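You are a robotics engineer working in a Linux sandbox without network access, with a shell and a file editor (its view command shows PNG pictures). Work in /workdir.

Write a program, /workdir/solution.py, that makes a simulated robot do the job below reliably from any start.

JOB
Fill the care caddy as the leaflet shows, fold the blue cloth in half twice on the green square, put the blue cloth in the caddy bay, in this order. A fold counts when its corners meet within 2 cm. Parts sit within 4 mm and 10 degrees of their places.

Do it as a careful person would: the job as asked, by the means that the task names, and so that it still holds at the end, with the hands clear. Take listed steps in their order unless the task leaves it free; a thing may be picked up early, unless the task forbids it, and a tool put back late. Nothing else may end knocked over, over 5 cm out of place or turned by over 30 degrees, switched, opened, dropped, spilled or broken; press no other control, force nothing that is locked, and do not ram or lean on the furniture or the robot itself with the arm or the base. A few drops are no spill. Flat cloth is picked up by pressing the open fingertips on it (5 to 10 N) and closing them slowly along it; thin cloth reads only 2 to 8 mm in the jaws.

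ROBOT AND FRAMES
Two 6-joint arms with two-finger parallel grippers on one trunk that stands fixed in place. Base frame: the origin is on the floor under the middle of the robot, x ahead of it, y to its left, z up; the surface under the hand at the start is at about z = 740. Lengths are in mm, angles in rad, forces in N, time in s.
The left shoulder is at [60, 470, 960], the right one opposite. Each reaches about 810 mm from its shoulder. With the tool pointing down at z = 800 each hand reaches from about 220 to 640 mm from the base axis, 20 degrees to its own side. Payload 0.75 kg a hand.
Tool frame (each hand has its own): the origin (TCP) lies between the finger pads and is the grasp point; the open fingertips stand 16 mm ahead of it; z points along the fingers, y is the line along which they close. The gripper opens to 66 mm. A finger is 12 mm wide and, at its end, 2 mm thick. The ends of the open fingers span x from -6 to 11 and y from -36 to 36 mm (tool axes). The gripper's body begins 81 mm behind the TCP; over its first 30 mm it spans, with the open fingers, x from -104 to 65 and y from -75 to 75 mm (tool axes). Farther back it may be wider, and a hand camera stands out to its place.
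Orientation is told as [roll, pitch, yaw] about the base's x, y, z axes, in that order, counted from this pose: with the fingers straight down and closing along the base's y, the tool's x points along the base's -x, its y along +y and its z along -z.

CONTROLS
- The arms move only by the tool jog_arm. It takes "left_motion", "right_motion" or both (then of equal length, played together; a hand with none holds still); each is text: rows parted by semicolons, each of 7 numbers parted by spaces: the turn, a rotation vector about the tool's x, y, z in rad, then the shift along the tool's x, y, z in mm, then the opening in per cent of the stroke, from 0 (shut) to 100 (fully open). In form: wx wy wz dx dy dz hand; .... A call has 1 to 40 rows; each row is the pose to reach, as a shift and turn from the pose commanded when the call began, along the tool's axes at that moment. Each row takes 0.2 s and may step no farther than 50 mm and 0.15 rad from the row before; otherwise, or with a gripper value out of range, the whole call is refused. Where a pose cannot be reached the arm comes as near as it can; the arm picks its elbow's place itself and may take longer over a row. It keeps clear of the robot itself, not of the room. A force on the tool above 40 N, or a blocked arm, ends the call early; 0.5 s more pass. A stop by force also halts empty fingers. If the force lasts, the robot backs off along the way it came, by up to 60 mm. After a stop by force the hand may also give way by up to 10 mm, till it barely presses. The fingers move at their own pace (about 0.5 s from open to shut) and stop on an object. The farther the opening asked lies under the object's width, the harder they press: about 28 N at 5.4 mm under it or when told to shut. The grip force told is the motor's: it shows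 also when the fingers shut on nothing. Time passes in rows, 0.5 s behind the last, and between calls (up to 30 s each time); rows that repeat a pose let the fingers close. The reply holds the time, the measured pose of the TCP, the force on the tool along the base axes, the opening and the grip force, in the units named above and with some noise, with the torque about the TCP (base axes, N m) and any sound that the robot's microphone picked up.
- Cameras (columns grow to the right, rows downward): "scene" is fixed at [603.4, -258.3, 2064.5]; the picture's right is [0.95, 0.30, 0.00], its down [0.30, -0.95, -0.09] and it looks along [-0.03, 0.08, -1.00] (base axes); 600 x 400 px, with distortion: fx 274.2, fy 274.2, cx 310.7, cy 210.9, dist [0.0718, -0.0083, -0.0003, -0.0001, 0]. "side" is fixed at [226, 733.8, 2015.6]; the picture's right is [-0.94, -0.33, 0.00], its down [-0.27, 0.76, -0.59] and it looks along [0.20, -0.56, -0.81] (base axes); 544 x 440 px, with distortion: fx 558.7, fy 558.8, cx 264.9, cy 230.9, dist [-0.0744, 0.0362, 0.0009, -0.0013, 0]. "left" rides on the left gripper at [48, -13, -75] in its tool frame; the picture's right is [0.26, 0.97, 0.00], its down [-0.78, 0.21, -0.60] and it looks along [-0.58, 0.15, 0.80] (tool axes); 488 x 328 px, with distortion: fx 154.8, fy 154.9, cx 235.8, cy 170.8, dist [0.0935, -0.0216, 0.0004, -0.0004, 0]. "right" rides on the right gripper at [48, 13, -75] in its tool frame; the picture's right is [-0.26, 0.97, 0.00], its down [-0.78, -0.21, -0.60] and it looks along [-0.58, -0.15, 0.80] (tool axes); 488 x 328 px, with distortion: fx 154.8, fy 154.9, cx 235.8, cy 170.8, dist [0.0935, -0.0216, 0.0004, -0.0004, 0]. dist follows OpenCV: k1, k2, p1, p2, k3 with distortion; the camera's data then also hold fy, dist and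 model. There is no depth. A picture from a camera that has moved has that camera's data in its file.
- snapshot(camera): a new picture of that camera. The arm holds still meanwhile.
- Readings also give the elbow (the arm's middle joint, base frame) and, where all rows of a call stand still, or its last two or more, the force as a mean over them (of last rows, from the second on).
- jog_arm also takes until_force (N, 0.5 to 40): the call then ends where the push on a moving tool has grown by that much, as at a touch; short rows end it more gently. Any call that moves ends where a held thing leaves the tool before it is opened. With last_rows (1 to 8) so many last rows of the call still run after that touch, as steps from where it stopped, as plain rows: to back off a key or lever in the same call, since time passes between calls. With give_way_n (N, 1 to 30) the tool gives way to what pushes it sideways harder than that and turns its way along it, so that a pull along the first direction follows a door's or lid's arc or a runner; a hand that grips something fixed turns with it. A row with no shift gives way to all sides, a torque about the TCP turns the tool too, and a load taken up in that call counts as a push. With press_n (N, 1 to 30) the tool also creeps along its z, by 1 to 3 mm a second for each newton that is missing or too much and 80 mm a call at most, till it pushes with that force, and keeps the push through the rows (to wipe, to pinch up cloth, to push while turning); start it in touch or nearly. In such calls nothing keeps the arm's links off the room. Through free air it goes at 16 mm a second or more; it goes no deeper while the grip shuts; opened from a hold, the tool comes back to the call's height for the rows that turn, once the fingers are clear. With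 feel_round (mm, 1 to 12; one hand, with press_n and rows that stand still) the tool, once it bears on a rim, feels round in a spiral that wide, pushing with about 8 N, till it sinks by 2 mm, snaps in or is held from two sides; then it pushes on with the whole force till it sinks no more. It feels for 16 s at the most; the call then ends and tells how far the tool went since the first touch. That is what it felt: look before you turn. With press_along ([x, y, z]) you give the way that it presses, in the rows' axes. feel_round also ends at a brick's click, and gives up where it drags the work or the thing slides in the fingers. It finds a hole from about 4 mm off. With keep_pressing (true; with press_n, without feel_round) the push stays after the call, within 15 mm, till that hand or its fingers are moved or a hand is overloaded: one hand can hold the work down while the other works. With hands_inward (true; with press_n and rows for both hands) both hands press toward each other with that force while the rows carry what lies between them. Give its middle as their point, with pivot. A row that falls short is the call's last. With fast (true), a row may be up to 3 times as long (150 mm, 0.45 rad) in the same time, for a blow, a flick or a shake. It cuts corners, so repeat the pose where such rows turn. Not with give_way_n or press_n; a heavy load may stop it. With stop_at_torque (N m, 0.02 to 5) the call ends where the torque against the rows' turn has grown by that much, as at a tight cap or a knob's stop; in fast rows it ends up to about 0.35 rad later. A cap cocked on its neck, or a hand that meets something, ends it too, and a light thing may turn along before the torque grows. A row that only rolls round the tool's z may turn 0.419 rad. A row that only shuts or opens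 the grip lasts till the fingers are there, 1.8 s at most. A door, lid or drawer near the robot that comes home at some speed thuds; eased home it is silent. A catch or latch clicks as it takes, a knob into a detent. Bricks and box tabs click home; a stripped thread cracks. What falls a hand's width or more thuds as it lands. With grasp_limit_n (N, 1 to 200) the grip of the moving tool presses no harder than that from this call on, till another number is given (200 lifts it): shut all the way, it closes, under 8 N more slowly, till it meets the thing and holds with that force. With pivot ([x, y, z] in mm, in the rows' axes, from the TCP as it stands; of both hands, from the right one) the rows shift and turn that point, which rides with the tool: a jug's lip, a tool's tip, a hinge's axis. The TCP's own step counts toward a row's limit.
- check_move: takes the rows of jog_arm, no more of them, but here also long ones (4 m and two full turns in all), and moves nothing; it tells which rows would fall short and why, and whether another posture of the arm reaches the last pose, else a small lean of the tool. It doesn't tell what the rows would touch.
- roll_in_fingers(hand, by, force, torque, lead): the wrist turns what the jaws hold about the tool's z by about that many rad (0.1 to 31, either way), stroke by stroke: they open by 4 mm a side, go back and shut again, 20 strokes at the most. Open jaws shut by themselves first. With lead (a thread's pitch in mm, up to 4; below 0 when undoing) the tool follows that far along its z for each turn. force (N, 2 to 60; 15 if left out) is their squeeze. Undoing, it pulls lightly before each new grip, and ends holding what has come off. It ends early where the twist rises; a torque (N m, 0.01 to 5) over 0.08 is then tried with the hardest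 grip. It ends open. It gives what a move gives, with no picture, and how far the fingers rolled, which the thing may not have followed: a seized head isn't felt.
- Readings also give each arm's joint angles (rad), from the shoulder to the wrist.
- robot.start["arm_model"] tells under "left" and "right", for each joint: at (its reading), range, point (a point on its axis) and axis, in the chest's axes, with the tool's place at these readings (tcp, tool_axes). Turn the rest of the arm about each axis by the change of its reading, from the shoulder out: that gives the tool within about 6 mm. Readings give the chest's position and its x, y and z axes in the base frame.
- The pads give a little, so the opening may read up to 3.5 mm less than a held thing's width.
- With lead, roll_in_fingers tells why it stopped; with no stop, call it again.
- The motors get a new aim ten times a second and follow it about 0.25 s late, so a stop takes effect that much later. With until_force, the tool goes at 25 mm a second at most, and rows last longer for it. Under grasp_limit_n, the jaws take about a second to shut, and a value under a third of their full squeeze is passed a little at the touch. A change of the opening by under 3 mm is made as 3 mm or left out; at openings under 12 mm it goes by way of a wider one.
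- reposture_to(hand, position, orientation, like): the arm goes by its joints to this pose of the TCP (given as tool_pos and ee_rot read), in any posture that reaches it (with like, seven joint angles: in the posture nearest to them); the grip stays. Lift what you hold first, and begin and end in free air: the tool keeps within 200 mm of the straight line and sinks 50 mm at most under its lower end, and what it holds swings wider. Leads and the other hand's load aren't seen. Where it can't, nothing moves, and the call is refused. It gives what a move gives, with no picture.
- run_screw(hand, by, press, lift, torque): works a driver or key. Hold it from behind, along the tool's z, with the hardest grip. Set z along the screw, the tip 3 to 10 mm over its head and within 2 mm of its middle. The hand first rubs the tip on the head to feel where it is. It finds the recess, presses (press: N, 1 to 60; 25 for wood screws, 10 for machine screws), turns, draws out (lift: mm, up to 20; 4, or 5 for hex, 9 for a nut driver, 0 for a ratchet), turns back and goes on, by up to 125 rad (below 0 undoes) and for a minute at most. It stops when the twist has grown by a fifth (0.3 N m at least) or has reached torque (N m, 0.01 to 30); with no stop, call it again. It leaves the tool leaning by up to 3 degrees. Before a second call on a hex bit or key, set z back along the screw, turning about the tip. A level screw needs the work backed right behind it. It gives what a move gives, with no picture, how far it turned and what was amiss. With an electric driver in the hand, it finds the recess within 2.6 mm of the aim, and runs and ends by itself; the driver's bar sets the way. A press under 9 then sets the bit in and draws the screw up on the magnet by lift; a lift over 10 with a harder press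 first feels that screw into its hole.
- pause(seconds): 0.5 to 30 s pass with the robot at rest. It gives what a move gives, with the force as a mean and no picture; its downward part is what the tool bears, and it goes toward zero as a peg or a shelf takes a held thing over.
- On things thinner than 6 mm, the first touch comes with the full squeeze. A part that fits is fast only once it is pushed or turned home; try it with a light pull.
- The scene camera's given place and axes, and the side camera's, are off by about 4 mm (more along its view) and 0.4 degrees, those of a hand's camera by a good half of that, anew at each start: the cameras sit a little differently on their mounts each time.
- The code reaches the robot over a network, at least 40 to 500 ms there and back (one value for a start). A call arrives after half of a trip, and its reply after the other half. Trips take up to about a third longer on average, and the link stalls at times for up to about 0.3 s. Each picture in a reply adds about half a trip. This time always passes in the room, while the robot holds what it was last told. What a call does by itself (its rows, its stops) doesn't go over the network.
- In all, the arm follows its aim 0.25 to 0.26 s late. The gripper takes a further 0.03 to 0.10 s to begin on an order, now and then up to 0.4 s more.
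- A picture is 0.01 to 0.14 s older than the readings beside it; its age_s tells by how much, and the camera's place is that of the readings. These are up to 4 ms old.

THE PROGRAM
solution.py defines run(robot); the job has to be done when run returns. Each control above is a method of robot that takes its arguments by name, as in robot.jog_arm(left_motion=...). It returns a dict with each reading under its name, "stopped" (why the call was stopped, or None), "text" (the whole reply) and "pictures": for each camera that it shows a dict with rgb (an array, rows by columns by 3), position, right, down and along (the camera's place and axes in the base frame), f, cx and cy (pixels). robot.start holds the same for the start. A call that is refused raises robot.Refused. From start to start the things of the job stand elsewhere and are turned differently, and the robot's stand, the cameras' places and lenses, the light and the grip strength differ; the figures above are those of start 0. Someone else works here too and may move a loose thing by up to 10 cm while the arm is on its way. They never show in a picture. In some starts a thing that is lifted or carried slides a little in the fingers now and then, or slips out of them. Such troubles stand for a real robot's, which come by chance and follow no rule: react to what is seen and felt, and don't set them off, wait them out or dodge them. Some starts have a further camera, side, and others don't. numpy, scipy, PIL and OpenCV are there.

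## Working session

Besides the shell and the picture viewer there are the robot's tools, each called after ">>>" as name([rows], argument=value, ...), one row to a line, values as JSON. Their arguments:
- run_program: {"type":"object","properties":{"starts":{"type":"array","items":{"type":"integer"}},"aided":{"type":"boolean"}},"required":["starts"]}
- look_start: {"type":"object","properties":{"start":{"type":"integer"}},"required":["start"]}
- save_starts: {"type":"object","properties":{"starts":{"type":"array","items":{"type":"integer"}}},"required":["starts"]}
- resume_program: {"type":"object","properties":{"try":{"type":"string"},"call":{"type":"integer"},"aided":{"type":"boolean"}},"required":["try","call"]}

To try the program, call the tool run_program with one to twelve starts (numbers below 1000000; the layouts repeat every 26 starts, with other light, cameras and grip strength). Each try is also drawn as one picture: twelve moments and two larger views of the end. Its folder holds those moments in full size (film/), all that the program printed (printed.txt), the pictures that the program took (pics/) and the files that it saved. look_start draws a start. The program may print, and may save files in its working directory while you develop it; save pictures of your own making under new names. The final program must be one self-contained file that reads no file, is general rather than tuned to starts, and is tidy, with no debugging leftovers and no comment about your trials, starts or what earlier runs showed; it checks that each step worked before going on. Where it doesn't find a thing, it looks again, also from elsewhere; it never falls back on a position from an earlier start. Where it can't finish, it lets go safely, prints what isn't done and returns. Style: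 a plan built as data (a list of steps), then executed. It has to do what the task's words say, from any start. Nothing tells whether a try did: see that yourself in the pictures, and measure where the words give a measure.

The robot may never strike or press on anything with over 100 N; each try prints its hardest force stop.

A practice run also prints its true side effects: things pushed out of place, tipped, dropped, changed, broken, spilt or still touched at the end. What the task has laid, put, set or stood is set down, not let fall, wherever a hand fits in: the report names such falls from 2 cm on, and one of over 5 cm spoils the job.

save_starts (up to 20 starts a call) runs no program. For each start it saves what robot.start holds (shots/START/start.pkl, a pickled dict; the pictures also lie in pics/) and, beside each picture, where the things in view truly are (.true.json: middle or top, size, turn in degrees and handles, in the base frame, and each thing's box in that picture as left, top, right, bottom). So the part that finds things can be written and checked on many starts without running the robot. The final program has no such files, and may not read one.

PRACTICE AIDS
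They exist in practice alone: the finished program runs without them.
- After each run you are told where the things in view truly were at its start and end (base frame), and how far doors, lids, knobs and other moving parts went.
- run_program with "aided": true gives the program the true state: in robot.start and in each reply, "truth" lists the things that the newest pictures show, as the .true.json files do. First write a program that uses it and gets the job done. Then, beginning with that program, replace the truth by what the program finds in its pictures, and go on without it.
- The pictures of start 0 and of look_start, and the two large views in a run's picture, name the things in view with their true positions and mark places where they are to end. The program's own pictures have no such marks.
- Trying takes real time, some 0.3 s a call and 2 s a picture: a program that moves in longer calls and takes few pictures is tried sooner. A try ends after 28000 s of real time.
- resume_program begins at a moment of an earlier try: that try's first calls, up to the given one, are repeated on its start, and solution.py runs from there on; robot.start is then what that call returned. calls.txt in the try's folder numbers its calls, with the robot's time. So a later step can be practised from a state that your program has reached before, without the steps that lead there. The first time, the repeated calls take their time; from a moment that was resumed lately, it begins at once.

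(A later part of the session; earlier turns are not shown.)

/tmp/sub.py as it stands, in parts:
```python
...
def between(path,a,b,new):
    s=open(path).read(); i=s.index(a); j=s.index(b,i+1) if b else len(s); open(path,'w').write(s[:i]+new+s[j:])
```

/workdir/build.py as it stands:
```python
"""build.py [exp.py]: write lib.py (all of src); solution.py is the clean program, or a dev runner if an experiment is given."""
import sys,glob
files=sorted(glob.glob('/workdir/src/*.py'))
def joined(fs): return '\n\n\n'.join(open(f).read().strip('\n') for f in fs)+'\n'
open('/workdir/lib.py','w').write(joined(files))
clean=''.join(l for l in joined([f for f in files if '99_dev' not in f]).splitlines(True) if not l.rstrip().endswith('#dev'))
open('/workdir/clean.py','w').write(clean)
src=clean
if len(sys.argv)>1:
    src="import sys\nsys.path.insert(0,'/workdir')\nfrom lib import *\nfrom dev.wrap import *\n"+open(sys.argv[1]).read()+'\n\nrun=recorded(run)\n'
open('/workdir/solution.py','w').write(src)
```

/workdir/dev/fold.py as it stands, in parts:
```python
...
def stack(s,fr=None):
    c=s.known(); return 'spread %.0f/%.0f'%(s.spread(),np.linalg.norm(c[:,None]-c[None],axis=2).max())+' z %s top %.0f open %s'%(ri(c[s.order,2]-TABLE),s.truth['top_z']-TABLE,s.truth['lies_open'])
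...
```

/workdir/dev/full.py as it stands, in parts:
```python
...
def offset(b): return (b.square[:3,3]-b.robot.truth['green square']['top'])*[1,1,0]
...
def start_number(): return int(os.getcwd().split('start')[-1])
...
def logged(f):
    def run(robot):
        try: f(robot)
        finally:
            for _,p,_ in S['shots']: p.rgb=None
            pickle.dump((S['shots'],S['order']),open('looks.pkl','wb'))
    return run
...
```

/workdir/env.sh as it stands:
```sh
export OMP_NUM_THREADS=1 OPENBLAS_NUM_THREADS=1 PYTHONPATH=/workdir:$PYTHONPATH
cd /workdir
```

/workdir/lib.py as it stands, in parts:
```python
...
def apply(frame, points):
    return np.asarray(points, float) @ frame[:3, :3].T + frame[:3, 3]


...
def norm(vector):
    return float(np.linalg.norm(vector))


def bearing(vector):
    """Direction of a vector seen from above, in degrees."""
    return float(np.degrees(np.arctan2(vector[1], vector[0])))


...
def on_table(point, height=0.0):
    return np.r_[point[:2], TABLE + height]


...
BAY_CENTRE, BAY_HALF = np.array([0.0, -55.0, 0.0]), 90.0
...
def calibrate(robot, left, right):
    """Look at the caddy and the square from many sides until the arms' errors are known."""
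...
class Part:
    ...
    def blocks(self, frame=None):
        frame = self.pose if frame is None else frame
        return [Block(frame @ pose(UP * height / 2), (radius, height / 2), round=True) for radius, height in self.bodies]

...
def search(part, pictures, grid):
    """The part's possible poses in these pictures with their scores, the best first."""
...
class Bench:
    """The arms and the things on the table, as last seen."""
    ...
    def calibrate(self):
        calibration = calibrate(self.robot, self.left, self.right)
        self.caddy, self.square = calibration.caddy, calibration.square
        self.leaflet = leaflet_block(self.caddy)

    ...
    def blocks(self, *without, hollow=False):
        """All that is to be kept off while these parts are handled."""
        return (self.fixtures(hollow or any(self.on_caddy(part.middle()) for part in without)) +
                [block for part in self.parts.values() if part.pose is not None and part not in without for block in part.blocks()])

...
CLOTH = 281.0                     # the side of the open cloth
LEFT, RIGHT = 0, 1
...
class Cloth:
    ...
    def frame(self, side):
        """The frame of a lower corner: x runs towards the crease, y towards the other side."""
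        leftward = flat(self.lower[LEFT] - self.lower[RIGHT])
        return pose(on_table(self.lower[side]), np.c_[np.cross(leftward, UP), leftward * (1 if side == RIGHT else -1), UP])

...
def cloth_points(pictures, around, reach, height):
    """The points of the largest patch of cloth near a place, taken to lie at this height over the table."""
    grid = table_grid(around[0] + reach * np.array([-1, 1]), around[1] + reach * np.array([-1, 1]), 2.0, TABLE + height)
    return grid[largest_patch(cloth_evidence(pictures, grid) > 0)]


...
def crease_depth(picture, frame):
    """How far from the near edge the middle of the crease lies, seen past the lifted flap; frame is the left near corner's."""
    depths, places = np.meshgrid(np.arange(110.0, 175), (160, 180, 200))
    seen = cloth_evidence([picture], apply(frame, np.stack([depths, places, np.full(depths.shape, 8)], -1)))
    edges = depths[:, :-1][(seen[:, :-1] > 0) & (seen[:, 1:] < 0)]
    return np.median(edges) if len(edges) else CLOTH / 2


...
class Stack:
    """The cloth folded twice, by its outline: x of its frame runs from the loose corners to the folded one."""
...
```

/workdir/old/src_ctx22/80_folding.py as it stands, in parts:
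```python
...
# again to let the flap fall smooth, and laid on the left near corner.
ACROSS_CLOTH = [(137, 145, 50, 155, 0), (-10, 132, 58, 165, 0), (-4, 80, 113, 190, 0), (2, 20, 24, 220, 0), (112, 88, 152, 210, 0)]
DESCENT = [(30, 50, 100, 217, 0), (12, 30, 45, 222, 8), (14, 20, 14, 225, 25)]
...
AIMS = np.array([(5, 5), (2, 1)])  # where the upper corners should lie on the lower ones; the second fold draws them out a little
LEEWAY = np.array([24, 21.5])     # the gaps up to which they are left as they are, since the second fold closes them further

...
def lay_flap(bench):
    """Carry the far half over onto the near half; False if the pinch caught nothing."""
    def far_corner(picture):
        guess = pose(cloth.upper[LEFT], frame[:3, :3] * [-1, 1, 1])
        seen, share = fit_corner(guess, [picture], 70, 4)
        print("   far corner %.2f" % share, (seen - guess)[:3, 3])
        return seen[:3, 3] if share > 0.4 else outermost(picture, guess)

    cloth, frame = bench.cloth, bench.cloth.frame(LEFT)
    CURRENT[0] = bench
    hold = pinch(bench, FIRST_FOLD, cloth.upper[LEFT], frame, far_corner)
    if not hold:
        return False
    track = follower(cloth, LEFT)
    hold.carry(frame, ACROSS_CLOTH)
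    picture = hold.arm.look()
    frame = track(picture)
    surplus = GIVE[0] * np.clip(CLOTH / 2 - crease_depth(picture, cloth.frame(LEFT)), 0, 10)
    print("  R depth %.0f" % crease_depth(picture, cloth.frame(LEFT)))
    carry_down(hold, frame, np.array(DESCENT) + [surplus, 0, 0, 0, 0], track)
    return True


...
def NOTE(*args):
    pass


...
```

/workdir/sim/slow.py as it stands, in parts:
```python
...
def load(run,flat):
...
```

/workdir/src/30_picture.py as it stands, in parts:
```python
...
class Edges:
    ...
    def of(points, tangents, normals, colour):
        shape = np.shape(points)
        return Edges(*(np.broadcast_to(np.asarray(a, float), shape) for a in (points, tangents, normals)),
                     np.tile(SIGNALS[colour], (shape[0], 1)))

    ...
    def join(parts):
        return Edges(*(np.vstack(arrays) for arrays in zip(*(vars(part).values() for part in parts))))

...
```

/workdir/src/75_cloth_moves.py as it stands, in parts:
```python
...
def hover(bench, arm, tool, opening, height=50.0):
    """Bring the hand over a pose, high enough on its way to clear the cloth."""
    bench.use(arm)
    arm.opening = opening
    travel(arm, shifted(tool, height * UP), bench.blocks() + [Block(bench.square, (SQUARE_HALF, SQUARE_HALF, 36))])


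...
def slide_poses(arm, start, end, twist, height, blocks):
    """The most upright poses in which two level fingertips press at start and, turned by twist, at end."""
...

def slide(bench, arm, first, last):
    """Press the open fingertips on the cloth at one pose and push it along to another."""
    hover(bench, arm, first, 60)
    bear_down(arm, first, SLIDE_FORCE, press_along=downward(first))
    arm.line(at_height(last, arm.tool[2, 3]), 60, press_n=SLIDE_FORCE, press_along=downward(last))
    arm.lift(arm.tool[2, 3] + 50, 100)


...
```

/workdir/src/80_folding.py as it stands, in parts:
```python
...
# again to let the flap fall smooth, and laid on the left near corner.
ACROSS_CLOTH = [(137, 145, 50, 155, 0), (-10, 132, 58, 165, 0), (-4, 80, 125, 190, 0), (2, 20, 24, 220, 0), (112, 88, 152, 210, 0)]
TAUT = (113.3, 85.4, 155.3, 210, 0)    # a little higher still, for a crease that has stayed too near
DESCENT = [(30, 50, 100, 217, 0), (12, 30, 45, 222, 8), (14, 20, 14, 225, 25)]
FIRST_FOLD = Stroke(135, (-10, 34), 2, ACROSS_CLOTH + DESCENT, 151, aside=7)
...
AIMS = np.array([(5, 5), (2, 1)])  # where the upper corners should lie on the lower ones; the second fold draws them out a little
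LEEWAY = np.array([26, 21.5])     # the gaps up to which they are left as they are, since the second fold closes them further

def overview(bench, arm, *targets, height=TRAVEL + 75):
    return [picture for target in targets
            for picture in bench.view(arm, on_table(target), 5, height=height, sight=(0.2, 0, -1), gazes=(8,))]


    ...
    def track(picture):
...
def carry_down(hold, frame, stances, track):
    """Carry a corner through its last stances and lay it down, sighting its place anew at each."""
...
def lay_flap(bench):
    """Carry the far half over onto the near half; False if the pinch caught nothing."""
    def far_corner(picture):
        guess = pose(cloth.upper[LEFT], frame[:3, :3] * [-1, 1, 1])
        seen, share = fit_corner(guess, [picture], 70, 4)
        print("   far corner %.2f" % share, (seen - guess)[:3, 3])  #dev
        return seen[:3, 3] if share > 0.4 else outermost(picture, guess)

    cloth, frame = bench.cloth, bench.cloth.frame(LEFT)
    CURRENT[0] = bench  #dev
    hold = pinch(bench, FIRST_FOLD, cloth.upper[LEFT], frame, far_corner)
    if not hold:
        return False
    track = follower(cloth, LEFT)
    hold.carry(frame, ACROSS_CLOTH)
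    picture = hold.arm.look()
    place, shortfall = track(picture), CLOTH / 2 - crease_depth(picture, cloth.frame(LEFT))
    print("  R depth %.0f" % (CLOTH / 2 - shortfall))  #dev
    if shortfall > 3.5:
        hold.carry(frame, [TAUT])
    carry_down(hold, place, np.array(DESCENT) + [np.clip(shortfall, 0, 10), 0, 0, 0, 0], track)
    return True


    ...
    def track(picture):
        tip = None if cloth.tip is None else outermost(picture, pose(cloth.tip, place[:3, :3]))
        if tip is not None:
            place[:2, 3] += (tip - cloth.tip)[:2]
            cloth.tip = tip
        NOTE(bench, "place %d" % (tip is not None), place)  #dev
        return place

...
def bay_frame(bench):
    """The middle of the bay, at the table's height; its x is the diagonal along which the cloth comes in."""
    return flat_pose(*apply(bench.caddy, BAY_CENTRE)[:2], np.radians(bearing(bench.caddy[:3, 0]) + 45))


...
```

View /workdir/v/a.png

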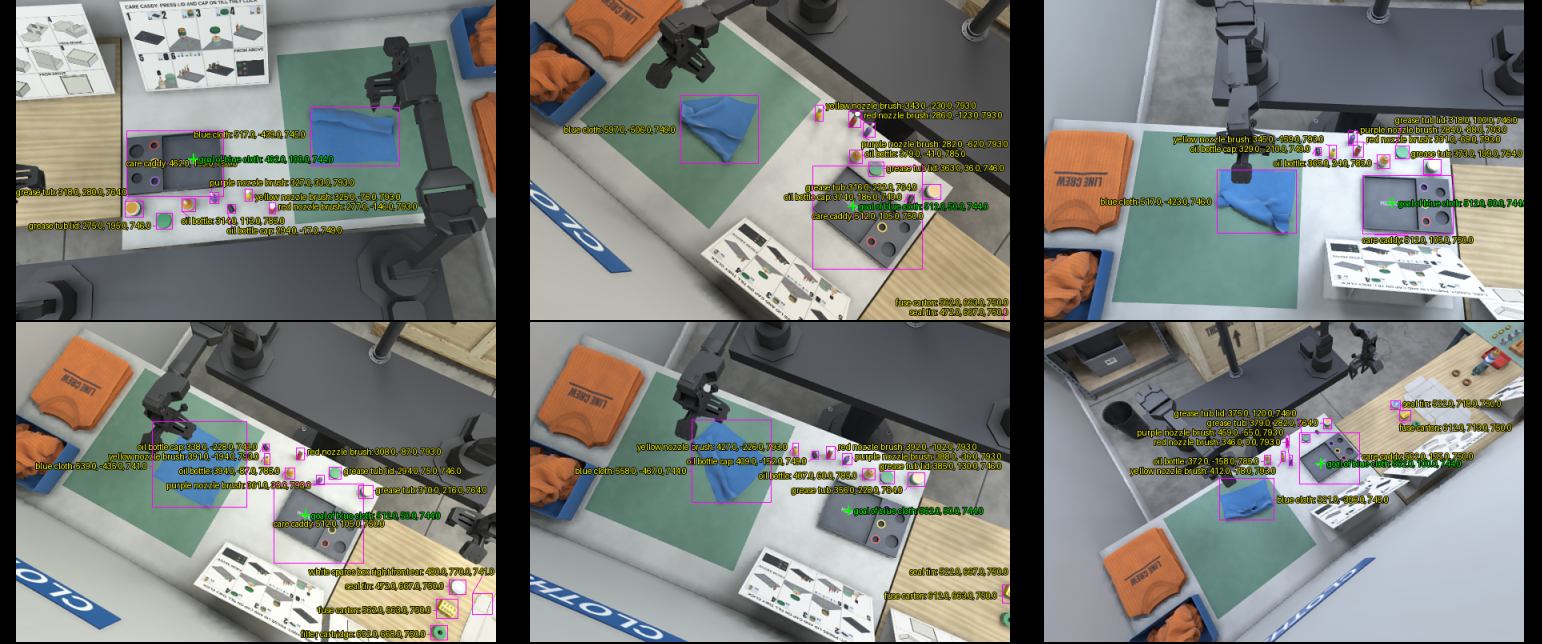

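```bash
cd /workdir && for n in $(grep -lE "def pat|pat\(" runs/*/solution.py | sed -E 's/_start.*//' | sort -u | tail -2); do d=$(ls -d ${n}_* | head -1); echo "#### $d"; grep -n -A9 -E "def pat" $d/solution.py | cut -c1-220; for d in ${n}_*; do grep -E "R stack|pat" $d/full.txt | grep -v "^   \[" | cut -c1-110 | head -4; done | head -40; done
```

```text
#### runs/094_start0
  R pat spread 13/18 z [16, 9, 3, 1] top 29 open 0.28
  R pat spread 10/16 z [15, 7, 2, 1] top 38 open 0.27
  R pat spread 22/26 z [14, 9, 1, 1] top 22 open 0.3
  R pat spread 157/157 z [24, 2, 3, 1] top 45 open 0.36
```

```bash
cd /workdir && . env.sh && python - <<'EOF'
from dev.sub import *
F='src/80_folding.py'
sub(F,"(-4, 80, 125, 190, 0)","(-4, 80, 113, 190, 0)")
between(F,"TAUT = (","DESCENT = [","")
sub(F,"np.array([26, 21.5])","np.array([24, 21.5])")
between(F,"    place, shortfall = track(picture)","    return True\n",
'''    frame = track(picture)
    surplus = np.clip(CLOTH / 2 - crease_depth(picture, cloth.frame(LEFT)), 0, 10)
    print("  R depth %.0f" % crease_depth(picture, cloth.frame(LEFT)))  #dev
    carry_down(hold, frame, np.array(DESCENT) + [surplus, 0, 0, 0, 0], track)
''')
F='src/75_cloth_moves.py'
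sub(F,'''def slide(bench, arm, first, last):''','''def slide(bench, arm, first, last, opening=60):''')
sub(F,"hover(bench, arm, first, 60)","hover(bench, arm, first, opening)")
EOF
cat > exp/q1.py <<'EOF'
from dev.full import *
def nudge(b,d,lead,opening,points):
    bay=bay_frame(b); diagonal=bearing(bay[:3,0]); stack=Stack.of(points,diagonal); twist=diagonal-bearing(stack.frame[:3,0])
    centre=on_table(points.mean(0)); goal=apply(bay,[(d-BAY_HALF)*2**.5,0,0])
    ends=centre+lead*stack.frame[:3,0],goal+lead*bay[:3,0]
    ways={arm:slide_poses(arm,*ends,twist,30,b.blocks(hollow=True)) for arm in b.arms}
    arm=min(filter(ways.get,ways),key=lambda o:ways[o][0]+15*(o is not b.busy))
    print('  R nudge',d,arm.name,'lean',ways[arm][0],js((goal-centre)[:2]),'twist %.0f'%twist,js(stack.sides))
    slide(b,arm,*ways[arm][1],opening)
def see(b):
    bay=bay_frame(b); pictures=overview(b,b.busy,bay[:3,3],apply(bay,[-90,0,0])); points=cloth_points(pictures,bay[:3,3],260,14)
    lib.NOTE(b,'stack'); T=b.robot.truth; c=np.array(T['blue cloth']['own_corners'])[S['order']]
    print('  R walls',js(c[:,:2]-np.array(T['caddy bay']['top'][:2])+90),'caddy',js(np.array(T['caddy bay']['top'][:2])+offset(b)[:2]-bay[:2,3]))
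    return points
def main(robot):
    CHECKPOINT=lib.CHECKPOINT; b=Bench(robot); b.calibrate(); CHECKPOINT(b,'calibrated')
    v=(start_number()//26)%2; print('  R variant',v)
    for step in (fold_once,fold_again,stow):
        try: step(b)
        except (Flaw,Trouble) as e: print('  R',e)
    points=see(b)
    for d in (68,60,52):
        nudge(b,d,*((0,60),(-20,30))[v],points); points=see(b)
run=logged(main)
EOF
python build.py exp/q1.py; python -c "print([26*k+l for k in (58,59,60) for l in (5,7,8,24)])"
```

```text
[1513, 1515, 1516, 1532, 1539, 1541, 1542, 1558, 1565, 1567, 1568, 1584]
```

```bash
cd /workdir && . env.sh && python - <<'EOF'
import pickle,glob,numpy as np
seen={}
for d in sorted(glob.glob('runs/1[0-2]*_start*'))+sorted(glob.glob('runs/0[3-4]*_start*')):
    L=int(d.split('start')[1])%26
    if L in seen: continue
    try: st,_=pickle.load(open(d+'/log.pkl','rb'))
    except Exception as e: continue
    T={t['name']:t for t in st.get('truth',[])}
    if 'caddy bay' not in T or 'green square' not in T: continue
    bay=np.array(T['caddy bay']['top'][:2]); sq=np.array(T['green square']['top'][:2])
    way=np.array([[405,sq[1]+60],bay+[-144,-209],bay+[-120,-150],bay])
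    pts=np.vstack([np.linspace(a,b,20) for a,b in zip(way,way[1:])])
    P={n:np.array(t['centre'][:2]) for n,t in T.items() if ('brush' in n or 'oil' in n or 'grease' in n)}
    seen[L]=sorted((int(np.linalg.norm(pts-p,axis=1).min()),n[:10]) for n,p in P.items())[:4]
for L in sorted(seen): print(L,seen[L])
EOF
tail -12 exp/k2.py | cut -c1-200
```

```text
0 [(1, 'oil bottle'), (13, 'yellow noz'), (57, 'oil bottle'), (63, 'purple noz')]
1 [(5, 'yellow noz'), (49, 'red nozzle'), (58, 'oil bottle'), (63, 'purple noz')]
2 [(9, 'purple noz'), (60, 'yellow noz'), (102, 'red nozzle'), (125, 'oil bottle')]
3 [(11, 'oil bottle'), (36, 'yellow noz'), (76, 'purple noz'), (78, 'red nozzle')]
4 [(12, 'yellow noz'), (15, 'oil bottle'), (17, 'purple noz'), (25, 'red nozzle')]
5 [(6, 'oil bottle'), (19, 'yellow noz'), (37, 'oil bottle'), (82, 'red nozzle')]
6 [(35, 'oil bottle'), (46, 'red nozzle'), (57, 'yellow noz'), (91, 'purple noz')]
7 [(10, 'oil bottle'), (14, 'yellow noz'), (44, 'red nozzle'), (82, 'purple noz')]
8 [(16, 'purple noz'), (17, 'yellow noz'), (44, 'oil bottle'), (108, 'red nozzle')]
9 [(4, 'purple noz'), (35, 'red nozzle'), (53, 'yellow noz'), (158, 'oil bottle')]
10 [(12, 'purple noz'), (30, 'yellow noz'), (39, 'oil bottle'), (56, 'red nozzle')]
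11 [(2, 'yellow noz'), (47, 'oil bottle'), (71, 'red nozzle'), (122, 'purple noz')]
12 [(3, 'purple noz'), (18, 'oil bottle'), (50, 'yellow noz'), (83, 'red nozzle')]
13 [(2, 'purple noz'), (7, 'oil bottle'), (36, 'yellow noz'), (48, 'red nozzle')]
14 [(22, 'red nozzle'), (33, 'yellow noz'), (48, 'oil bottle'), (114, 'purple noz')]
15 [(13, 'red nozzle'), (22, 'purple noz'), (22, 'yellow noz'), (71, 'oil bottle')]
16 [(21, 'purple noz'), (53, 'yellow noz'), (60, 'oil bottle'), (73, 'red nozzle')]
17 [(7, 'oil bottle'), (19, 'yellow noz'), (74, 'purple noz'), (74, 'red nozzle')]
18 [(32, 'yellow noz'), (47, 'oil bottle'), (89, 'red nozzle'), (107, 'grease tub')]
19 [(18, 'purple noz'), (26, 'oil bottle'), (31, 'oil bottle'), (48, 'red nozzle')]
20 [(15, 'purple noz'), (40, 'oil bottle'), (71, 'red nozzle'), (91, 'yellow noz')]
21 [(22, 'red nozzle'), (23, 'purple noz'), (55, 'oil bottle'), (93, 'yellow noz')]
22 [(5, 'oil bottle'), (6, 'oil bottle'), (46, 'yellow noz'), (62, 'red nozzle')]
23 [(3, 'oil bottle'), (68, 'yellow noz'), (70, 'red nozzle'), (85, 'purple noz')]
24 [(23, 'yellow noz'), (44, 'oil bottle'), (68, 'red nozzle'), (98, 'oil bottle')]
25 [(17, 'yellow noz'), (20, 'oil bottle'), (37, 'purple noz'), (60, 'oil bottle')]
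from dev.full import *
def main(robot):
    b=restore(robot,122,'tidy')
    if start_number()==1282: SECOND_FOLD.tipping=0
    fold_again(b); lib.CHECKPOINT(b,'two')
run=logged(main)
```

>>> run_program(starts=[1513,1515,1516,1532,1539,1541,1542,1558,1565,1567], aided=true)

```text
start 1513: the program ran to its end; ended at 395 s after 184 calls; force stops 0; side effects: none; picture: runs/129_start1513/film.png
truly, at the start (base frame, mm): grease tub middle [310.0, 216.0, 764.0], turned 100.0 degrees; oil bottle middle [394.0, -87.0, 785.0], turned 147.0 degrees; red nozzle brush middle [308.0, -87.0, 793.0], turned -75.0 degrees; yellow nozzle brush middle [391.0, -194.0, 793.0], turned -64.0 degrees; purple nozzle brush middle [361.0, 33.0, 793.0], turned -57.0 degrees; grease tub lid middle [294.0, 75.0, 746.0], turned 90.0 degrees; oil bottle cap middle [338.0, -228.0, 749.0], turned 133.0 degrees; blue cloth middle [576.0, -182.0, 741.0], its own corners [[425.0, -46.0, 751.0], [438.0, -324.0, 741.0], [720.0, -314.0, 741.0], [704.0, -33.0, 743.0]], 100% lying open; green square top [577.0, -565.0, 740.0], turned 90.0 degrees; caddy bay top [512.0, 50.0, 744.0], turned 90.0 degrees; care caddy middle [512.0, 105.0, 750.0], turned -90.0 degrees
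truly, at the end (base frame, mm): grease tub middle [310.0, 216.0, 764.0], turned 100.0 degrees; oil bottle middle [478.0, -62.0, 756.0], turned 101.0 degrees; red nozzle brush middle [308.0, -86.0, 793.0], turned -74.0 degrees; yellow nozzle brush middle [491.0, -98.0, 750.0], turned -85.0 degrees; purple nozzle brush middle [361.0, 33.0, 793.0], turned -57.0 degrees; grease tub lid middle [294.0, 75.0, 746.0], turned 90.0 degrees; oil bottle cap middle [404.0, -29.0, 749.0], turned 89.0 degrees; blue cloth middle [493.0, 21.0, 751.0], its own corners [[438.0, -32.0, 768.0], [437.0, -37.0, 745.0], [430.0, -39.0, 745.0], [437.0, -33.0, 772.0]], 25% lying open; green square top [577.0, -565.0, 740.0], turned 90.0 degrees; caddy bay top [512.0, 51.0, 744.0], turned 90.0 degrees; care caddy middle [512.0, 106.0, 750.0], turned -90.0 degrees; caddy leaflet middle [839.0, 41.0, 873.0], turned -87.0 degrees
truly, parts that move: white spares box right front ear turns from 90 (shut) to 0 (open) degrees: -0 at the start, -0 to -0 on the way, -0 at the end

start 1515: the program ran to its end; ended at 418 s after 177 calls; force stops 0; side effects: none; picture: runs/129_start1515/film.png
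truly, at the start (base frame, mm): grease tub middle [356.0, 228.0, 764.0], turned 39.0 degrees; oil bottle middle [407.0, 60.0, 785.0], turned 23.0 degrees; red nozzle brush middle [392.0, -102.0, 793.0], turned -92.0 degrees; yellow nozzle brush middle [427.0, -226.0, 793.0], turned -94.0 degrees; purple nozzle brush middle [388.0, -36.0, 793.0], turned -79.0 degrees; grease tub lid middle [385.0, 130.0, 746.0], turned -162.0 degrees; oil bottle cap middle [409.0, -152.0, 749.0], turned 113.0 degrees; blue cloth middle [618.0, -195.0, 741.0], its own corners [[468.0, -53.0, 741.0], [476.0, -334.0, 741.0], [759.0, -332.0, 741.0], [752.0, -51.0, 743.0]], 100% lying open; green square top [627.0, -565.0, 740.0], turned 90.0 degrees; caddy bay top [562.0, 50.0, 744.0], turned 90.0 degrees; care caddy middle [562.0, 105.0, 750.0], turned -90.0 degrees
truly, at the end (base frame, mm): grease tub middle [356.0, 228.0, 764.0], turned 39.0 degrees; oil bottle middle [407.0, 60.0, 785.0], turned 23.0 degrees; red nozzle brush middle [457.0, 11.0, 750.0], turned -180.0 degrees; yellow nozzle brush middle [571.0, -56.0, 750.0], turned 90.0 degrees; purple nozzle brush middle [373.0, 28.0, 750.0], turned -170.0 degrees; grease tub lid middle [385.0, 130.0, 746.0], turned -162.0 degrees; oil bottle cap middle [499.0, -54.0, 749.0], turned -91.0 degrees; blue cloth middle [545.0, 23.0, 749.0], its own corners [[488.0, -35.0, 763.0], [484.0, -38.0, 745.0], [484.0, -40.0, 746.0], [488.0, -36.0, 761.0]], 27% lying open; green square top [627.0, -565.0, 740.0], turned 90.0 degrees; caddy bay top [562.0, 50.0, 744.0], turned 90.0 degrees; care caddy middle [562.0, 105.0, 750.0], turned -90.0 degrees
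truly, parts that move: white spares box right front ear turns from 90 (shut) to 0 (open) degrees: -0 at the start, -0 to -0 on the way, -0 at the end

start 1516: the program ran to its end; ended at 463 s after 193 calls; force stops 0; side effects: none; picture: runs/129_start1516/film.png
truly, at the start (base frame, mm): grease tub middle [379.0, 282.0, 764.0], turned 115.0 degrees; oil bottle middle [372.0, -158.0, 785.0], turned 141.0 degrees; red nozzle brush middle [346.0, 0.0, 793.0], turned -84.0 degrees; yellow nozzle brush middle [412.0, -78.0, 793.0], turned -108.0 degrees; purple nozzle brush middle [459.0, -55.0, 793.0], turned -61.0 degrees; grease tub lid middle [375.0, 120.0, 746.0], turned 73.0 degrees; oil bottle cap middle [383.0, 200.0, 749.0], turned 123.0 degrees; blue cloth middle [621.0, -150.0, 741.0], its own corners [[481.0, 1.0, 741.0], [470.0, -280.0, 741.0], [753.0, -296.0, 741.0], [764.0, -15.0, 743.0]], 100% lying open; green square top [627.0, -515.0, 740.0], turned 90.0 degrees; caddy bay top [562.0, 100.0, 744.0], turned 90.0 degrees; care caddy middle [562.0, 155.0, 750.0], turned -90.0 degrees
truly, at the end (base frame, mm): grease tub middle [379.0, 282.0, 764.0], turned 115.0 degrees; oil bottle middle [368.0, -154.0, 785.0], turned 147.0 degrees; red nozzle brush middle [346.0, 0.0, 793.0], turned -84.0 degrees; yellow nozzle brush middle [457.0, 31.0, 750.0], turned -3.0 degrees; purple nozzle brush middle [519.0, -20.0, 750.0], turned 92.0 degrees; grease tub lid middle [375.0, 120.0, 746.0], turned 73.0 degrees; oil bottle cap middle [383.0, 200.0, 749.0], turned 123.0 degrees; blue cloth middle [538.0, 73.0, 749.0], its own corners [[472.0, 13.0, 745.0], [474.0, 10.0, 745.0], [492.0, 10.0, 746.0], [475.0, 10.0, 746.0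]], 26% lying open; green square top [627.0, -515.0, 740.0], turned 90.0 degrees; caddy bay top [562.0, 100.0, 744.0], turned 90.0 degrees; care caddy middle [562.0, 155.0, 750.0], turned -90.0 degrees; caddy leaflet middle [875.0, 64.0, 873.0], turned -94.0 degrees

start 1532: the program ran to its end; ended at 442 s after 176 calls; force stops 0; side effects: none; picture: runs/129_start1532/film.png
truly, at the start (base frame, mm): grease tub middle [373.0, 199.0, 764.0], turned 75.0 degrees; oil bottle middle [365.0, 24.0, 785.0], turned -178.0 degrees; red nozzle brush middle [331.0, -69.0, 793.0], turned -57.0 degrees; yellow nozzle brush middle [345.0, -159.0, 793.0], turned -97.0 degrees; purple nozzle brush middle [284.0, -88.0, 793.0], turned -58.0 degrees; grease tub lid middle [318.0, 100.0, 746.0], turned 104.0 degrees; oil bottle cap middle [329.0, -208.0, 749.0], turned 140.0 degrees; blue cloth middle [506.0, -219.0, 741.0], its own corners [[357.0, -76.0, 741.0], [363.0, -357.0, 741.0], [646.0, -356.0, 741.0], [641.0, -76.0, 743.0]], 100% lying open; green square top [577.0, -565.0, 740.0], turned 90.0 degrees; caddy bay top [512.0, 50.0, 744.0], turned 90.0 degrees; care caddy middle [512.0, 105.0, 750.0], turned -90.0 degrees
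truly, at the end (base frame, mm): grease tub middle [373.0, 199.0, 764.0], turned 75.0 degrees; oil bottle middle [365.0, 24.0, 785.0], turned -178.0 degrees; red nozzle brush middle [314.0, 5.0, 750.0], turned 7.0 degrees; yellow nozzle brush middle [336.0, -59.0, 750.0], turned -92.0 degrees; purple nozzle brush middle [284.0, -88.0, 793.0], turned -58.0 degrees; grease tub lid middle [318.0, 100.0, 746.0], turned 104.0 degrees; oil bottle cap middle [347.0, -130.0, 749.0], turned 117.0 degrees; blue cloth middle [484.0, 24.0, 751.0], its own corners [[422.0, -20.0, 769.0], [438.0, -40.0, 745.0], [424.0, -40.0, 746.0], [431.0, -40.0, 760.0]], 26% lying open; green square top [577.0, -565.0, 740.0], turned 90.0 degrees; caddy bay top [512.0, 50.0, 744.0], turned 90.0 degrees; care caddy middle [512.0, 105.0, 750.0], turned -90.0 degrees; caddy leaflet middle [747.0, 32.0, 873.0], turned -91.0 degrees
truly, parts that move: white spares box right front ear turns from 90 (shut) to 0 (open) degrees: -0 at the start, -0 to -0 on the way, -0 at the end

start 1539: the program ran to its end; ended at 412 s after 168 calls; force stops 0; side effects: none; picture: runs/129_start1539/film.png
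truly, at the start (base frame, mm): grease tub middle [310.0, 216.0, 764.0], turned 100.0 degrees; oil bottle middle [394.0, -87.0, 785.0], turned 147.0 degrees; red nozzle brush middle [308.0, -87.0, 793.0], turned -75.0 degrees; yellow nozzle brush middle [391.0, -194.0, 793.0], turned -64.0 degrees; purple nozzle brush middle [361.0, 33.0, 793.0], turned -57.0 degrees; grease tub lid middle [294.0, 75.0, 746.0], turned 90.0 degrees; oil bottle cap middle [338.0, -228.0, 749.0], turned 133.0 degrees; blue cloth middle [576.0, -182.0, 741.0], its own corners [[425.0, -46.0, 751.0], [438.0, -324.0, 741.0], [720.0, -314.0, 741.0], [704.0, -33.0, 743.0]], 100% lying open; green square top [577.0, -565.0, 740.0], turned 90.0 degrees; caddy bay top [512.0, 50.0, 744.0], turned 90.0 degrees; care caddy middle [512.0, 105.0, 750.0], turned -90.0 degrees
truly, at the end (base frame, mm): grease tub middle [310.0, 216.0, 764.0], turned 100.0 degrees; oil bottle middle [494.0, -61.0, 756.0], turned 90.0 degrees; red nozzle brush middle [311.0, -56.0, 793.0], turned -14.0 degrees; yellow nozzle brush middle [489.0, -106.0, 750.0], turned 87.0 degrees; purple nozzle brush middle [361.0, 33.0, 793.0], turned -57.0 degrees; grease tub lid middle [294.0, 75.0, 746.0], turned 90.0 degrees; oil bottle cap middle [406.0, -29.0, 749.0], turned 2.0 degrees; blue cloth middle [490.0, 22.0, 749.0], its own corners [[436.0, -39.0, 751.0], [430.0, -34.0, 745.0], [434.0, -40.0, 745.0], [428.0, -40.0, 758.0]], 26% lying open; green square top [577.0, -565.0, 740.0], turned 90.0 degrees; caddy bay top [512.0, 50.0, 744.0], turned 90.0 degrees; care caddy middle [512.0, 105.0, 750.0], turned -90.0 degrees; caddy leaflet middle [839.0, 41.0, 873.0], turned -87.0 degrees
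truly, parts that move: white spares box right front ear turns from 90 (shut) to 0 (open) degrees: -0 at the start, -0 to -0 on the way, -0 at the end

start 1541: the program ran to its end; ended at 456 s after 197 calls; force stops 0; side effects: none; picture: runs/129_start1541/film.png
truly, at the start (base frame, mm): grease tub middle [356.0, 228.0, 764.0], turned 39.0 degrees; oil bottle middle [407.0, 60.0, 785.0], turned 23.0 degrees; red nozzle brush middle [392.0, -102.0, 793.0], turned -92.0 degrees; yellow nozzle brush middle [427.0, -226.0, 793.0], turned -94.0 degrees; purple nozzle brush middle [388.0, -36.0, 793.0], turned -79.0 degrees; grease tub lid middle [385.0, 130.0, 746.0], turned -162.0 degrees; oil bottle cap middle [409.0, -152.0, 749.0], turned 113.0 degrees; blue cloth middle [618.0, -195.0, 741.0], its own corners [[468.0, -53.0, 741.0], [476.0, -334.0, 741.0], [759.0, -332.0, 741.0], [752.0, -51.0, 743.0]], 100% lying open; green square top [627.0, -565.0, 740.0], turned 90.0 degrees; caddy bay top [562.0, 50.0, 744.0], turned 90.0 degrees; care caddy middle [562.0, 105.0, 750.0], turned -90.0 degrees
truly, at the end (base frame, mm): grease tub middle [356.0, 228.0, 764.0], turned 39.0 degrees; oil bottle middle [407.0, 59.0, 785.0], turned 23.0 degrees; red nozzle brush middle [373.0, -41.0, 750.0], turned -121.0 degrees; yellow nozzle brush middle [467.0, -96.0, 750.0], turned 155.0 degrees; purple nozzle brush middle [419.0, 6.0, 750.0], turned -33.0 degrees; grease tub lid middle [385.0, 130.0, 746.0], turned -162.0 degrees; oil bottle cap middle [459.0, -51.0, 749.0], turned 67.0 degrees; blue cloth middle [542.0, 24.0, 750.0], its own corners [[488.0, -40.0, 752.0], [485.0, -28.0, 745.0], [485.0, -40.0, 745.0], [487.0, -33.0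, 765.0]], 27% lying open; green square top [627.0, -565.0, 740.0], turned 90.0 degrees; caddy bay top [562.0, 50.0, 744.0], turned 90.0 degrees; care caddy middle [562.0, 105.0, 750.0], turned -90.0 degrees
truly, parts that move: white spares box right front ear turns from 90 (shut) to 0 (open) degrees: -0 at the start, -0 to -0 on the way, -0 at the end

start 1542: the program ran to its end; ended at 440 s after 178 calls; force stops 0; side effects: none; picture: runs/129_start1542/film.png
truly, at the start (base frame, mm): grease tub middle [379.0, 282.0, 764.0], turned 115.0 degrees; oil bottle middle [372.0, -158.0, 785.0], turned 141.0 degrees; red nozzle brush middle [346.0, 0.0, 793.0], turned -84.0 degrees; yellow nozzle brush middle [412.0, -78.0, 793.0], turned -108.0 degrees; purple nozzle brush middle [459.0, -55.0, 793.0], turned -61.0 degrees; grease tub lid middle [375.0, 120.0, 746.0], turned 73.0 degrees; oil bottle cap middle [383.0, 200.0, 749.0], turned 123.0 degrees; blue cloth middle [621.0, -150.0, 741.0], its own corners [[481.0, 2.0, 741.0], [470.0, -280.0, 741.0], [753.0, -295.0, 741.0], [764.0, -15.0, 743.0]], 100% lying open; green square top [627.0, -515.0, 740.0], turned 90.0 degrees; caddy bay top [562.0, 100.0, 744.0], turned 90.0 degrees; care caddy middle [562.0, 155.0, 750.0], turned -90.0 degrees
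truly, at the end (base frame, mm): grease tub middle [379.0, 282.0, 764.0], turned 115.0 degrees; oil bottle middle [355.0, -81.0, 785.0], turned -151.0 degrees; red nozzle brush middle [346.0, 0.0, 793.0], turned -84.0 degrees; yellow nozzle brush middle [505.0, -5.0, 750.0], turned 90.0 degrees; purple nozzle brush middle [559.0, -40.0, 750.0], turned -117.0 degrees; grease tub lid middle [375.0, 120.0, 746.0], turned 73.0 degrees; oil bottle cap middle [383.0, 200.0, 749.0], turned 123.0 degrees; blue cloth middle [536.0, 72.0, 751.0], its own corners [[481.0, 5.0, 763.0], [474.0, 12.0, 745.0], [481.0, 10.0, 747.0], [475.0, 18.0, 759.0]], 26% lying open; green square top [627.0, -515.0, 740.0], turned 90.0 degrees; caddy bay top [562.0, 100.0, 744.0], turned 90.0 degrees; care caddy middle [562.0, 155.0, 750.0], turned -90.0 degrees; caddy leaflet middle [875.0, 64.0, 873.0], turned -94.0 degrees

start 1558: the program ran to its end; ended at 378 s after 167 calls; force stops 0; side effects: none; picture: runs/129_start1558/film.png
truly, at the start (base frame, mm): grease tub middle [373.0, 199.0, 764.0], turned 75.0 degrees; oil bottle middle [365.0, 24.0, 785.0], turned -178.0 degrees; red nozzle brush middle [331.0, -69.0, 793.0], turned -57.0 degrees; yellow nozzle brush middle [345.0, -159.0, 793.0], turned -97.0 degrees; purple nozzle brush middle [284.0, -88.0, 793.0], turned -58.0 degrees; grease tub lid middle [318.0, 100.0, 746.0], turned 104.0 degrees; oil bottle cap middle [329.0, -208.0, 749.0], turned 140.0 degrees; blue cloth middle [506.0, -219.0, 741.0], its own corners [[357.0, -76.0, 741.0], [363.0, -357.0, 741.0], [646.0, -356.0, 741.0], [641.0, -76.0, 743.0]], 100% lying open; green square top [577.0, -565.0, 740.0], turned 90.0 degrees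; caddy bay top [512.0, 50.0, 744.0], turned 90.0 degrees; care caddy middle [512.0, 105.0, 750.0], turned -90.0 degrees
truly, at the end (base frame, mm): grease tub middle [373.0, 199.0, 764.0], turned 75.0 degrees; oil bottle middle [365.0, 24.0, 785.0], turned -178.0 degrees; red nozzle brush middle [309.0, 2.0, 750.0], turned -173.0 degrees; yellow nozzle brush middle [404.0, -41.0, 750.0], turned -154.0 degrees; purple nozzle brush middle [284.0, -88.0, 793.0], turned -58.0 degrees; grease tub lid middle [318.0, 100.0, 746.0], turned 104.0 degrees; oil bottle cap middle [378.0, -81.0, 749.0], turned 120.0 degrees; blue cloth middle [487.0, 23.0, 749.0], its own corners [[422.0, -32.0, 750.0], [431.0, -40.0, 745.0], [430.0, -39.0, 747.0], [435.0, -39.0, 758.0]], 26% lying open; green square top [577.0, -565.0, 740.0], turned 90.0 degrees; caddy bay top [512.0, 50.0, 744.0], turned 90.0 degrees; care caddy middle [512.0, 105.0, 750.0], turned -90.0 degrees; caddy leaflet middle [747.0, 32.0, 873.0], turned -91.0 degrees
truly, parts that move: white spares box right front ear turns from 90 (shut) to 0 (open) degrees: -0 at the start, -0 to -0 on the way, -0 at the end

start 1565: the program ran to its end; ended at 377 s after 174 calls; force stops 1, the hardest at 40 N; side effects: none; picture: runs/129_start1565/film.png
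truly, at the start (base frame, mm): grease tub middle [310.0, 216.0, 764.0], turned 100.0 degrees; oil bottle middle [394.0, -87.0, 785.0], turned 147.0 degrees; red nozzle brush middle [308.0, -87.0, 793.0], turned -75.0 degrees; yellow nozzle brush middle [391.0, -194.0, 793.0], turned -64.0 degrees; purple nozzle brush middle [361.0, 33.0, 793.0], turned -57.0 degrees; grease tub lid middle [294.0, 75.0, 746.0], turned 90.0 degrees; oil bottle cap middle [338.0, -228.0, 749.0], turned 133.0 degrees; blue cloth middle [576.0, -182.0, 741.0], its own corners [[425.0, -46.0, 751.0], [438.0, -324.0, 741.0], [720.0, -314.0, 741.0], [704.0, -33.0, 743.0]], 100% lying open; green square top [577.0, -565.0, 740.0], turned 90.0 degrees; caddy bay top [512.0, 50.0, 744.0], turned 90.0 degrees; care caddy middle [512.0, 105.0, 750.0], turned -90.0 degrees
truly, at the end (base frame, mm): grease tub middle [310.0, 216.0, 764.0], turned 100.0 degrees; oil bottle middle [460.0, -64.0, 756.0], turned 93.0 degrees; red nozzle brush middle [315.0, -43.0, 793.0], turned 10.0 degrees; yellow nozzle brush middle [477.0, -95.0, 750.0], turned -94.0 degrees; purple nozzle brush middle [361.0, 33.0, 793.0], turned -57.0 degrees; grease tub lid middle [294.0, 75.0, 746.0], turned 90.0 degrees; oil bottle cap middle [401.0, -75.0, 749.0], turned 59.0 degrees; blue cloth middle [488.0, 23.0, 750.0], its own corners [[421.0, -42.0, 763.0], [433.0, -39.0, 745.0], [444.0, -40.0, 746.0], [431.0, -40.0, 760.0]], 26% lying open; green square top [577.0, -565.0, 740.0], turned 90.0 degrees; caddy bay top [512.0, 50.0, 744.0], turned 90.0 degrees; care caddy middle [512.0, 105.0, 750.0], turned -90.0 degrees
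truly, parts that move: white spares box right front ear turns from 90 (shut) to 0 (open) degrees: -0 at the start, -0 to -0 on the way, -0 at the end

start 1567: the program ran to its end; ended at 417 s after 197 calls; force stops 0; side effects: none; picture: runs/129_start1567/film.png
truly, at the start (base frame, mm): grease tub middle [356.0, 228.0, 764.0], turned 39.0 degrees; oil bottle middle [407.0, 61.0, 785.0], turned 23.0 degrees; red nozzle brush middle [393.0, -102.0, 793.0], turned -92.0 degrees; yellow nozzle brush middle [428.0, -225.0, 793.0], turned -94.0 degrees; purple nozzle brush middle [388.0, -36.0, 793.0], turned -79.0 degrees; grease tub lid middle [385.0, 130.0, 746.0], turned -162.0 degrees; oil bottle cap middle [409.0, -152.0, 749.0], turned 113.0 degrees; blue cloth middle [618.0, -195.0, 741.0], its own corners [[468.0, -53.0, 741.0], [476.0, -334.0, 741.0], [759.0, -331.0, 741.0], [752.0, -50.0, 743.0]], 100% lying open; green square top [627.0, -565.0, 740.0], turned 90.0 degrees; caddy bay top [562.0, 50.0, 744.0], turned 90.0 degrees; care caddy middle [562.0, 105.0, 750.0], turned -90.0 degrees
truly, at the end (base frame, mm): grease tub middle [356.0, 228.0, 764.0], turned 39.0 degrees; oil bottle middle [407.0, 61.0, 785.0], turned 23.0 degrees; red nozzle brush middle [442.0, 46.0, 750.0], turned 17.0 degrees; yellow nozzle brush middle [536.0, -64.0, 750.0], turned 103.0 degrees; purple nozzle brush middle [387.0, -34.0, 793.0], turned -78.0 degrees; grease tub lid middle [385.0, 130.0, 746.0], turned -162.0 degrees; oil bottle cap middle [478.0, -56.0, 749.0], turned -89.0 degrees; blue cloth middle [540.0, 23.0, 749.0], its own corners [[472.0, -36.0, 764.0], [476.0, -40.0, 745.0], [495.0, -40.0, 745.0], [490.0, -40.0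, 760.0]], 26% lying open; green square top [627.0, -565.0, 740.0], turned 90.0 degrees; caddy bay top [562.0, 50.0, 744.0], turned 90.0 degrees; care caddy middle [562.0, 105.0, 750.0], turned -90.0 degrees
truly, parts that move: white spares box right front ear turns from 90 (shut) to 0 (open) degrees: -0 at the start, -0 to -0 on the way, -0 at the end
```

```bash
cd /workdir && . env.sh && cat > /tmp/q.py <<'EOF'
import glob,re,sys
for d in sorted(glob.glob('/workdir/runs/%s_*'%sys.argv[1]),key=lambda r:int(r.split('start')[1])):
    t=open(d+'/full.txt').read(); v=re.search(r'variant (\d+)',t); print('==',d.split('start')[1],'V'+(v.group(1) if v else ''),' '.join(re.findall(r'strip true (A \S+ B \S+)',t)),' '.join(re.findall(r'R (fix \S|lost|the .*)',t)),'spreads',' '.join(re.findall(r'spread (\S+)',t)))
    L=t.split('\n'); pre=''
    for i,l in enumerate(L):
        if 'R nudge' in l: pre=l[4:]
        if 'R walls' in l:
            m=re.search(r'spread (\S+) DCAB (\S+) top (\S+)',L[i-1]); print('    ',m[1],'z',[c[2] for c in eval(m[2])],'top',m[3],l[4:],pre)
        if 'Error' in l or 'force on the tool' in l: print(l[:150])
EOF
python /tmp/q.py 129
```

```text
== 1513 V0 A [-7,9] B [-9,-7]  spreads 27/29 24/28 21/22 21/22 18/19 16/25 11/29
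     21/22 z [10, 5, 21, 5] top 42 walls [[34,29],[27,32],[20,25],[20,13]] caddy [0,-3] 
     18/19 z [11, 5, 21, 5] top 39 walls [[23,13],[16,15],[11,11],[10,0]] caddy [0,-3] nudge 68 left lean 9 [-16,-18] twist 0 [156,168]
     16/25 z [20, 6, 27, 5] top 37 walls [[20,10],[14,10],[13,9],[7,0]] caddy [0,-3] nudge 60 left lean 9 [-15,-11] twist 0 [158,152]
     11/29 z [28, 5, 32, 5] top 38 walls [[16,7],[15,2],[15,6],[8,0]] caddy [0,-3] nudge 52 left lean 9 [-22,-17] twist 0 [148,154]
== 1515 V0 A [2,8] B [-4,-6]  spreads 11/15 12/20 14/19 14/19 12/18 10/17 6/19
     14/19 z [11, 5, 19, 7] top 42 walls [[29,22],[18,22],[24,27],[18,14]] caddy [1,-1] 
     12/18 z [11, 5, 19, 6] top 39 walls [[23,5],[12,4],[18,11],[13,0]] caddy [1,-1] nudge 68 left lean 21 [-15,-19] twist 2 [152,164]
     10/17 z [16, 5, 21, 6] top 38 walls [[19,4],[10,2],[15,7],[10,0]] caddy [1,-1] nudge 60 left lean 21 [-16,-10] twist -0 [150,158]
     6/19 z [23, 5, 21, 6] top 37 walls [[16,5],[12,2],[16,4],[12,0]] caddy [1,-1] nudge 52 left lean 21 [-23,-16] twist -0 [150,156]
== 1516 V0 A [20,9] B [19,-1] A [20,8] B [19,-1]  spreads 23/23 30/30 29/29 27/30 27/30 24/24 18/18 20/20
     27/30 z [20, 5, 8, 6] top 29 walls [[0,36],[7,27],[8,21],[23,22]] caddy [-4,-3] 
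     24/24 z [5, 5, 7, 6] top 29 walls [[0,9],[5,3],[6,0],[22,0]] caddy [-4,-3] nudge 68 left lean 12 [-14,-18] twist 7 [151,156]
     18/18 z [5, 5, 7, 6] top 30 walls [[0,4],[2,0],[3,0],[18,0]] caddy [-4,-3] nudge 60 left lean 15 [-14,-10] twist 0 [146,151]
     20/20 z [5, 5, 6, 6] top 30 walls [[0,3],[2,0],[3,0],[20,0]] caddy [-4,-3] nudge 52 left lean 12 [-18,-16] twist -1 [144,146]
== 1532 V0 A [23,2] B [-13,6]  spreads 15/18 37/38 34/36 34/36 34/36 30/37 25/34 26/35
     34/36 z [17, 5, 15, 5] top 32 walls [[7,31],[37,16],[29,11],[23,14]] caddy [-1,0] 
     30/37 z [27, 5, 16, 6] top 35 walls [[0,34],[21,13],[12,9],[7,13]] caddy [-1,0] nudge 68 left lean 12 [-13,-16] twist -7 [166,150]
     25/34 z [28, 5, 17, 7] top 34 walls [[0,21],[15,1],[7,0],[1,0]] caddy [-1,0] nudge 60 left lean 12 [-13,-17] twist -0 [156,150]
     26/35 z [29, 5, 20, 6] top 34 walls [[0,20],[16,0],[9,0],[2,0]] caddy [-1,0] nudge 52 left lean 12 [-17,-13] twist -0 [146,150]
== 1539 V1 A [-2,7] B [-1,-7]  spreads 13/16 17/22 14/18 14/18 13/16 12/18 8/14
     14/18 z [10, 5, 21, 6] top 29 walls [[22,27],[16,38],[14,31],[16,24]] caddy [2,-3] 
     13/16 z [10, 5, 20, 6] top 29 walls [[18,9],[12,19],[10,13],[12,6]] caddy [2,-3] nudge 68 left lean 9 [-10,-20] twist 3 [146,157]
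     12/18 z [13, 5, 20, 6] top 29 walls [[17,2],[9,11],[6,2],[10,0]] caddy [2,-3] nudge 60 left lean 9 [-13,-11] twist 0 [154,148]
     8/14 z [11, 5, 18, 5] top 31 walls [[14,1],[8,6],[6,0],[12,0]] caddy [2,-3] nudge 52 left lean 12 [-19,-13] twist 0 [142,152]
== 1541 V1 A [-12,11] B [-9,-9]  spreads 14/23 21/26 20/26 20/26 18/25 18/25 19/25 17/23 12/21
     18/25 z [10, 5, 25, 5] top 33 walls [[36,25],[29,42],[22,28],[25,24]] caddy [2,-2] 
     19/25 z [11, 5, 26, 5] top 32 walls [[24,3],[18,21],[15,8],[14,2]] caddy [2,-2] nudge 68 left lean 21 [-21,-22] twist -0 [154,168]
     17/23 z [12, 5, 26, 5] top 31 walls [[20,1],[14,17],[16,8],[11,0]] caddy [2,-2] nudge 60 left lean 21 [-19,-7] twist -0 [162,150]
     12/21 z [12, 5, 25, 5] top 30 walls [[16,0],[13,12],[15,7],[13,0]] caddy [2,-2] nudge 52 left lean 21 [-24,-14] twist -0 [148,156]
== 1542 V1 A [4,12] B [2,-4]  spreads 21/24 21/21 18/19 18/19 14/16 15/19 14/21
     18/19 z [13, 5, 17, 6] top 37 walls [[25,5],[13,18],[15,20],[19,10]] caddy [-4,-2] 
     14/16 z [12, 5, 17, 6] top 36 walls [[17,5],[8,16],[11,18],[14,8]] caddy [-4,-2] nudge 68 left lean 12 [-10,-5] twist 1 [149,157]
     15/19 z [17, 5, 19, 6] top 35 walls [[11,0],[1,11],[4,13],[7,3]] caddy [-4,-2] nudge 60 left lean 12 [-14,-11] twist -1 [148,154]
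     14/21 z [23, 5, 19, 7] top 36 walls [[9,-5],[2,2],[3,8],[9,0]] caddy [-4,-2] nudge 52 left lean 12 [-18,-15] twist -1 [146,148]
== 1558 V1 A [14,-1] B [0,4]  spreads 15/17 22/24 23/24 23/24 23/24 19/21 15/17
     23/24 z [11, 5, 18, 7] top 34 walls [[14,26],[27,10],[34,15],[27,10]] caddy [-3,0] 
     23/24 z [11, 5, 18, 7] top 34 walls [[0,22],[13,5],[19,9],[12,5]] caddy [-3,0] nudge 68 left lean 12 [-19,-13] twist -4 [152,149]
     19/21 z [10, 5, 19, 7] top 34 walls [[0,16],[8,0],[15,4],[7,0]] caddy [-3,0] nudge 60 left lean 12 [-17,-10] twist -1 [148,152]
     15/17 z [10, 5, 18, 7] top 31 walls [[0,8],[9,0],[13,1],[8,1]] caddy [-3,0] nudge 52 left lean 12 [-19,-16] twist -1 [144,146]
== 1565 V0 A [10,6] B [9,-4]  spreads 13/17 16/29 20/22 20/22 20/22 21/25 23/29
   [93] stopped in row 4 (right hand): the force on the tool passed its limit at 40 N (the readings are from after the stop); the commanded pose is no
     20/22 z [14, 5, 17, 6] top 31 walls [[13,21],[23,23],[15,16],[33,19]] caddy [-1,-3] 
     20/22 z [14, 5, 16, 6] top 31 walls [[3,7],[13,8],[6,2],[23,4]] caddy [-1,-3] nudge 68 left lean 9 [-15,-17] twist -2 [156,151]
     21/25 z [19, 5, 19, 6] top 30 walls [[2,4],[13,3],[8,0],[23,1]] caddy [-1,-3] nudge 60 left lean 9 [-14,-8] twist 0 [146,156]
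     23/29 z [23, 5, 20, 6] top 31 walls [[-1,-2],[11,1],[9,0],[22,0]] caddy [-1,-3] nudge 52 left lean 12 [-22,-14] twist 0 [156,144]
== 1567 V0 A [20,7] B [19,-5] A [19,8] B [20,-4]  spreads 19/19 23/23 24/25 24/25 25/26 23/28 23/30
     24/25 z [12, 5, 17, 6] top 35 walls [[12,14],[15,9],[27,8],[34,5]] caddy [2,-2] 
     25/26 z [12, 5, 17, 6] top 35 walls [[3,12],[7,6],[19,5],[26,2]] caddy [2,-2] nudge 68 left lean 21 [-13,-12] twist -3 [155,152]
     23/28 z [23, 5, 21, 6] top 34 walls [[0,6],[2,0],[19,0],[22,0]] caddy [2,-2] nudge 60 left lean 21 [-16,-14] twist 0 [150,154]
     23/30 z [24, 5, 20, 5] top 33 walls [[0,4],[4,0],[18,0],[23,0]] caddy [2,-2] nudge 52 left lean 21 [-19,-16] twist -1 [148,149]
```

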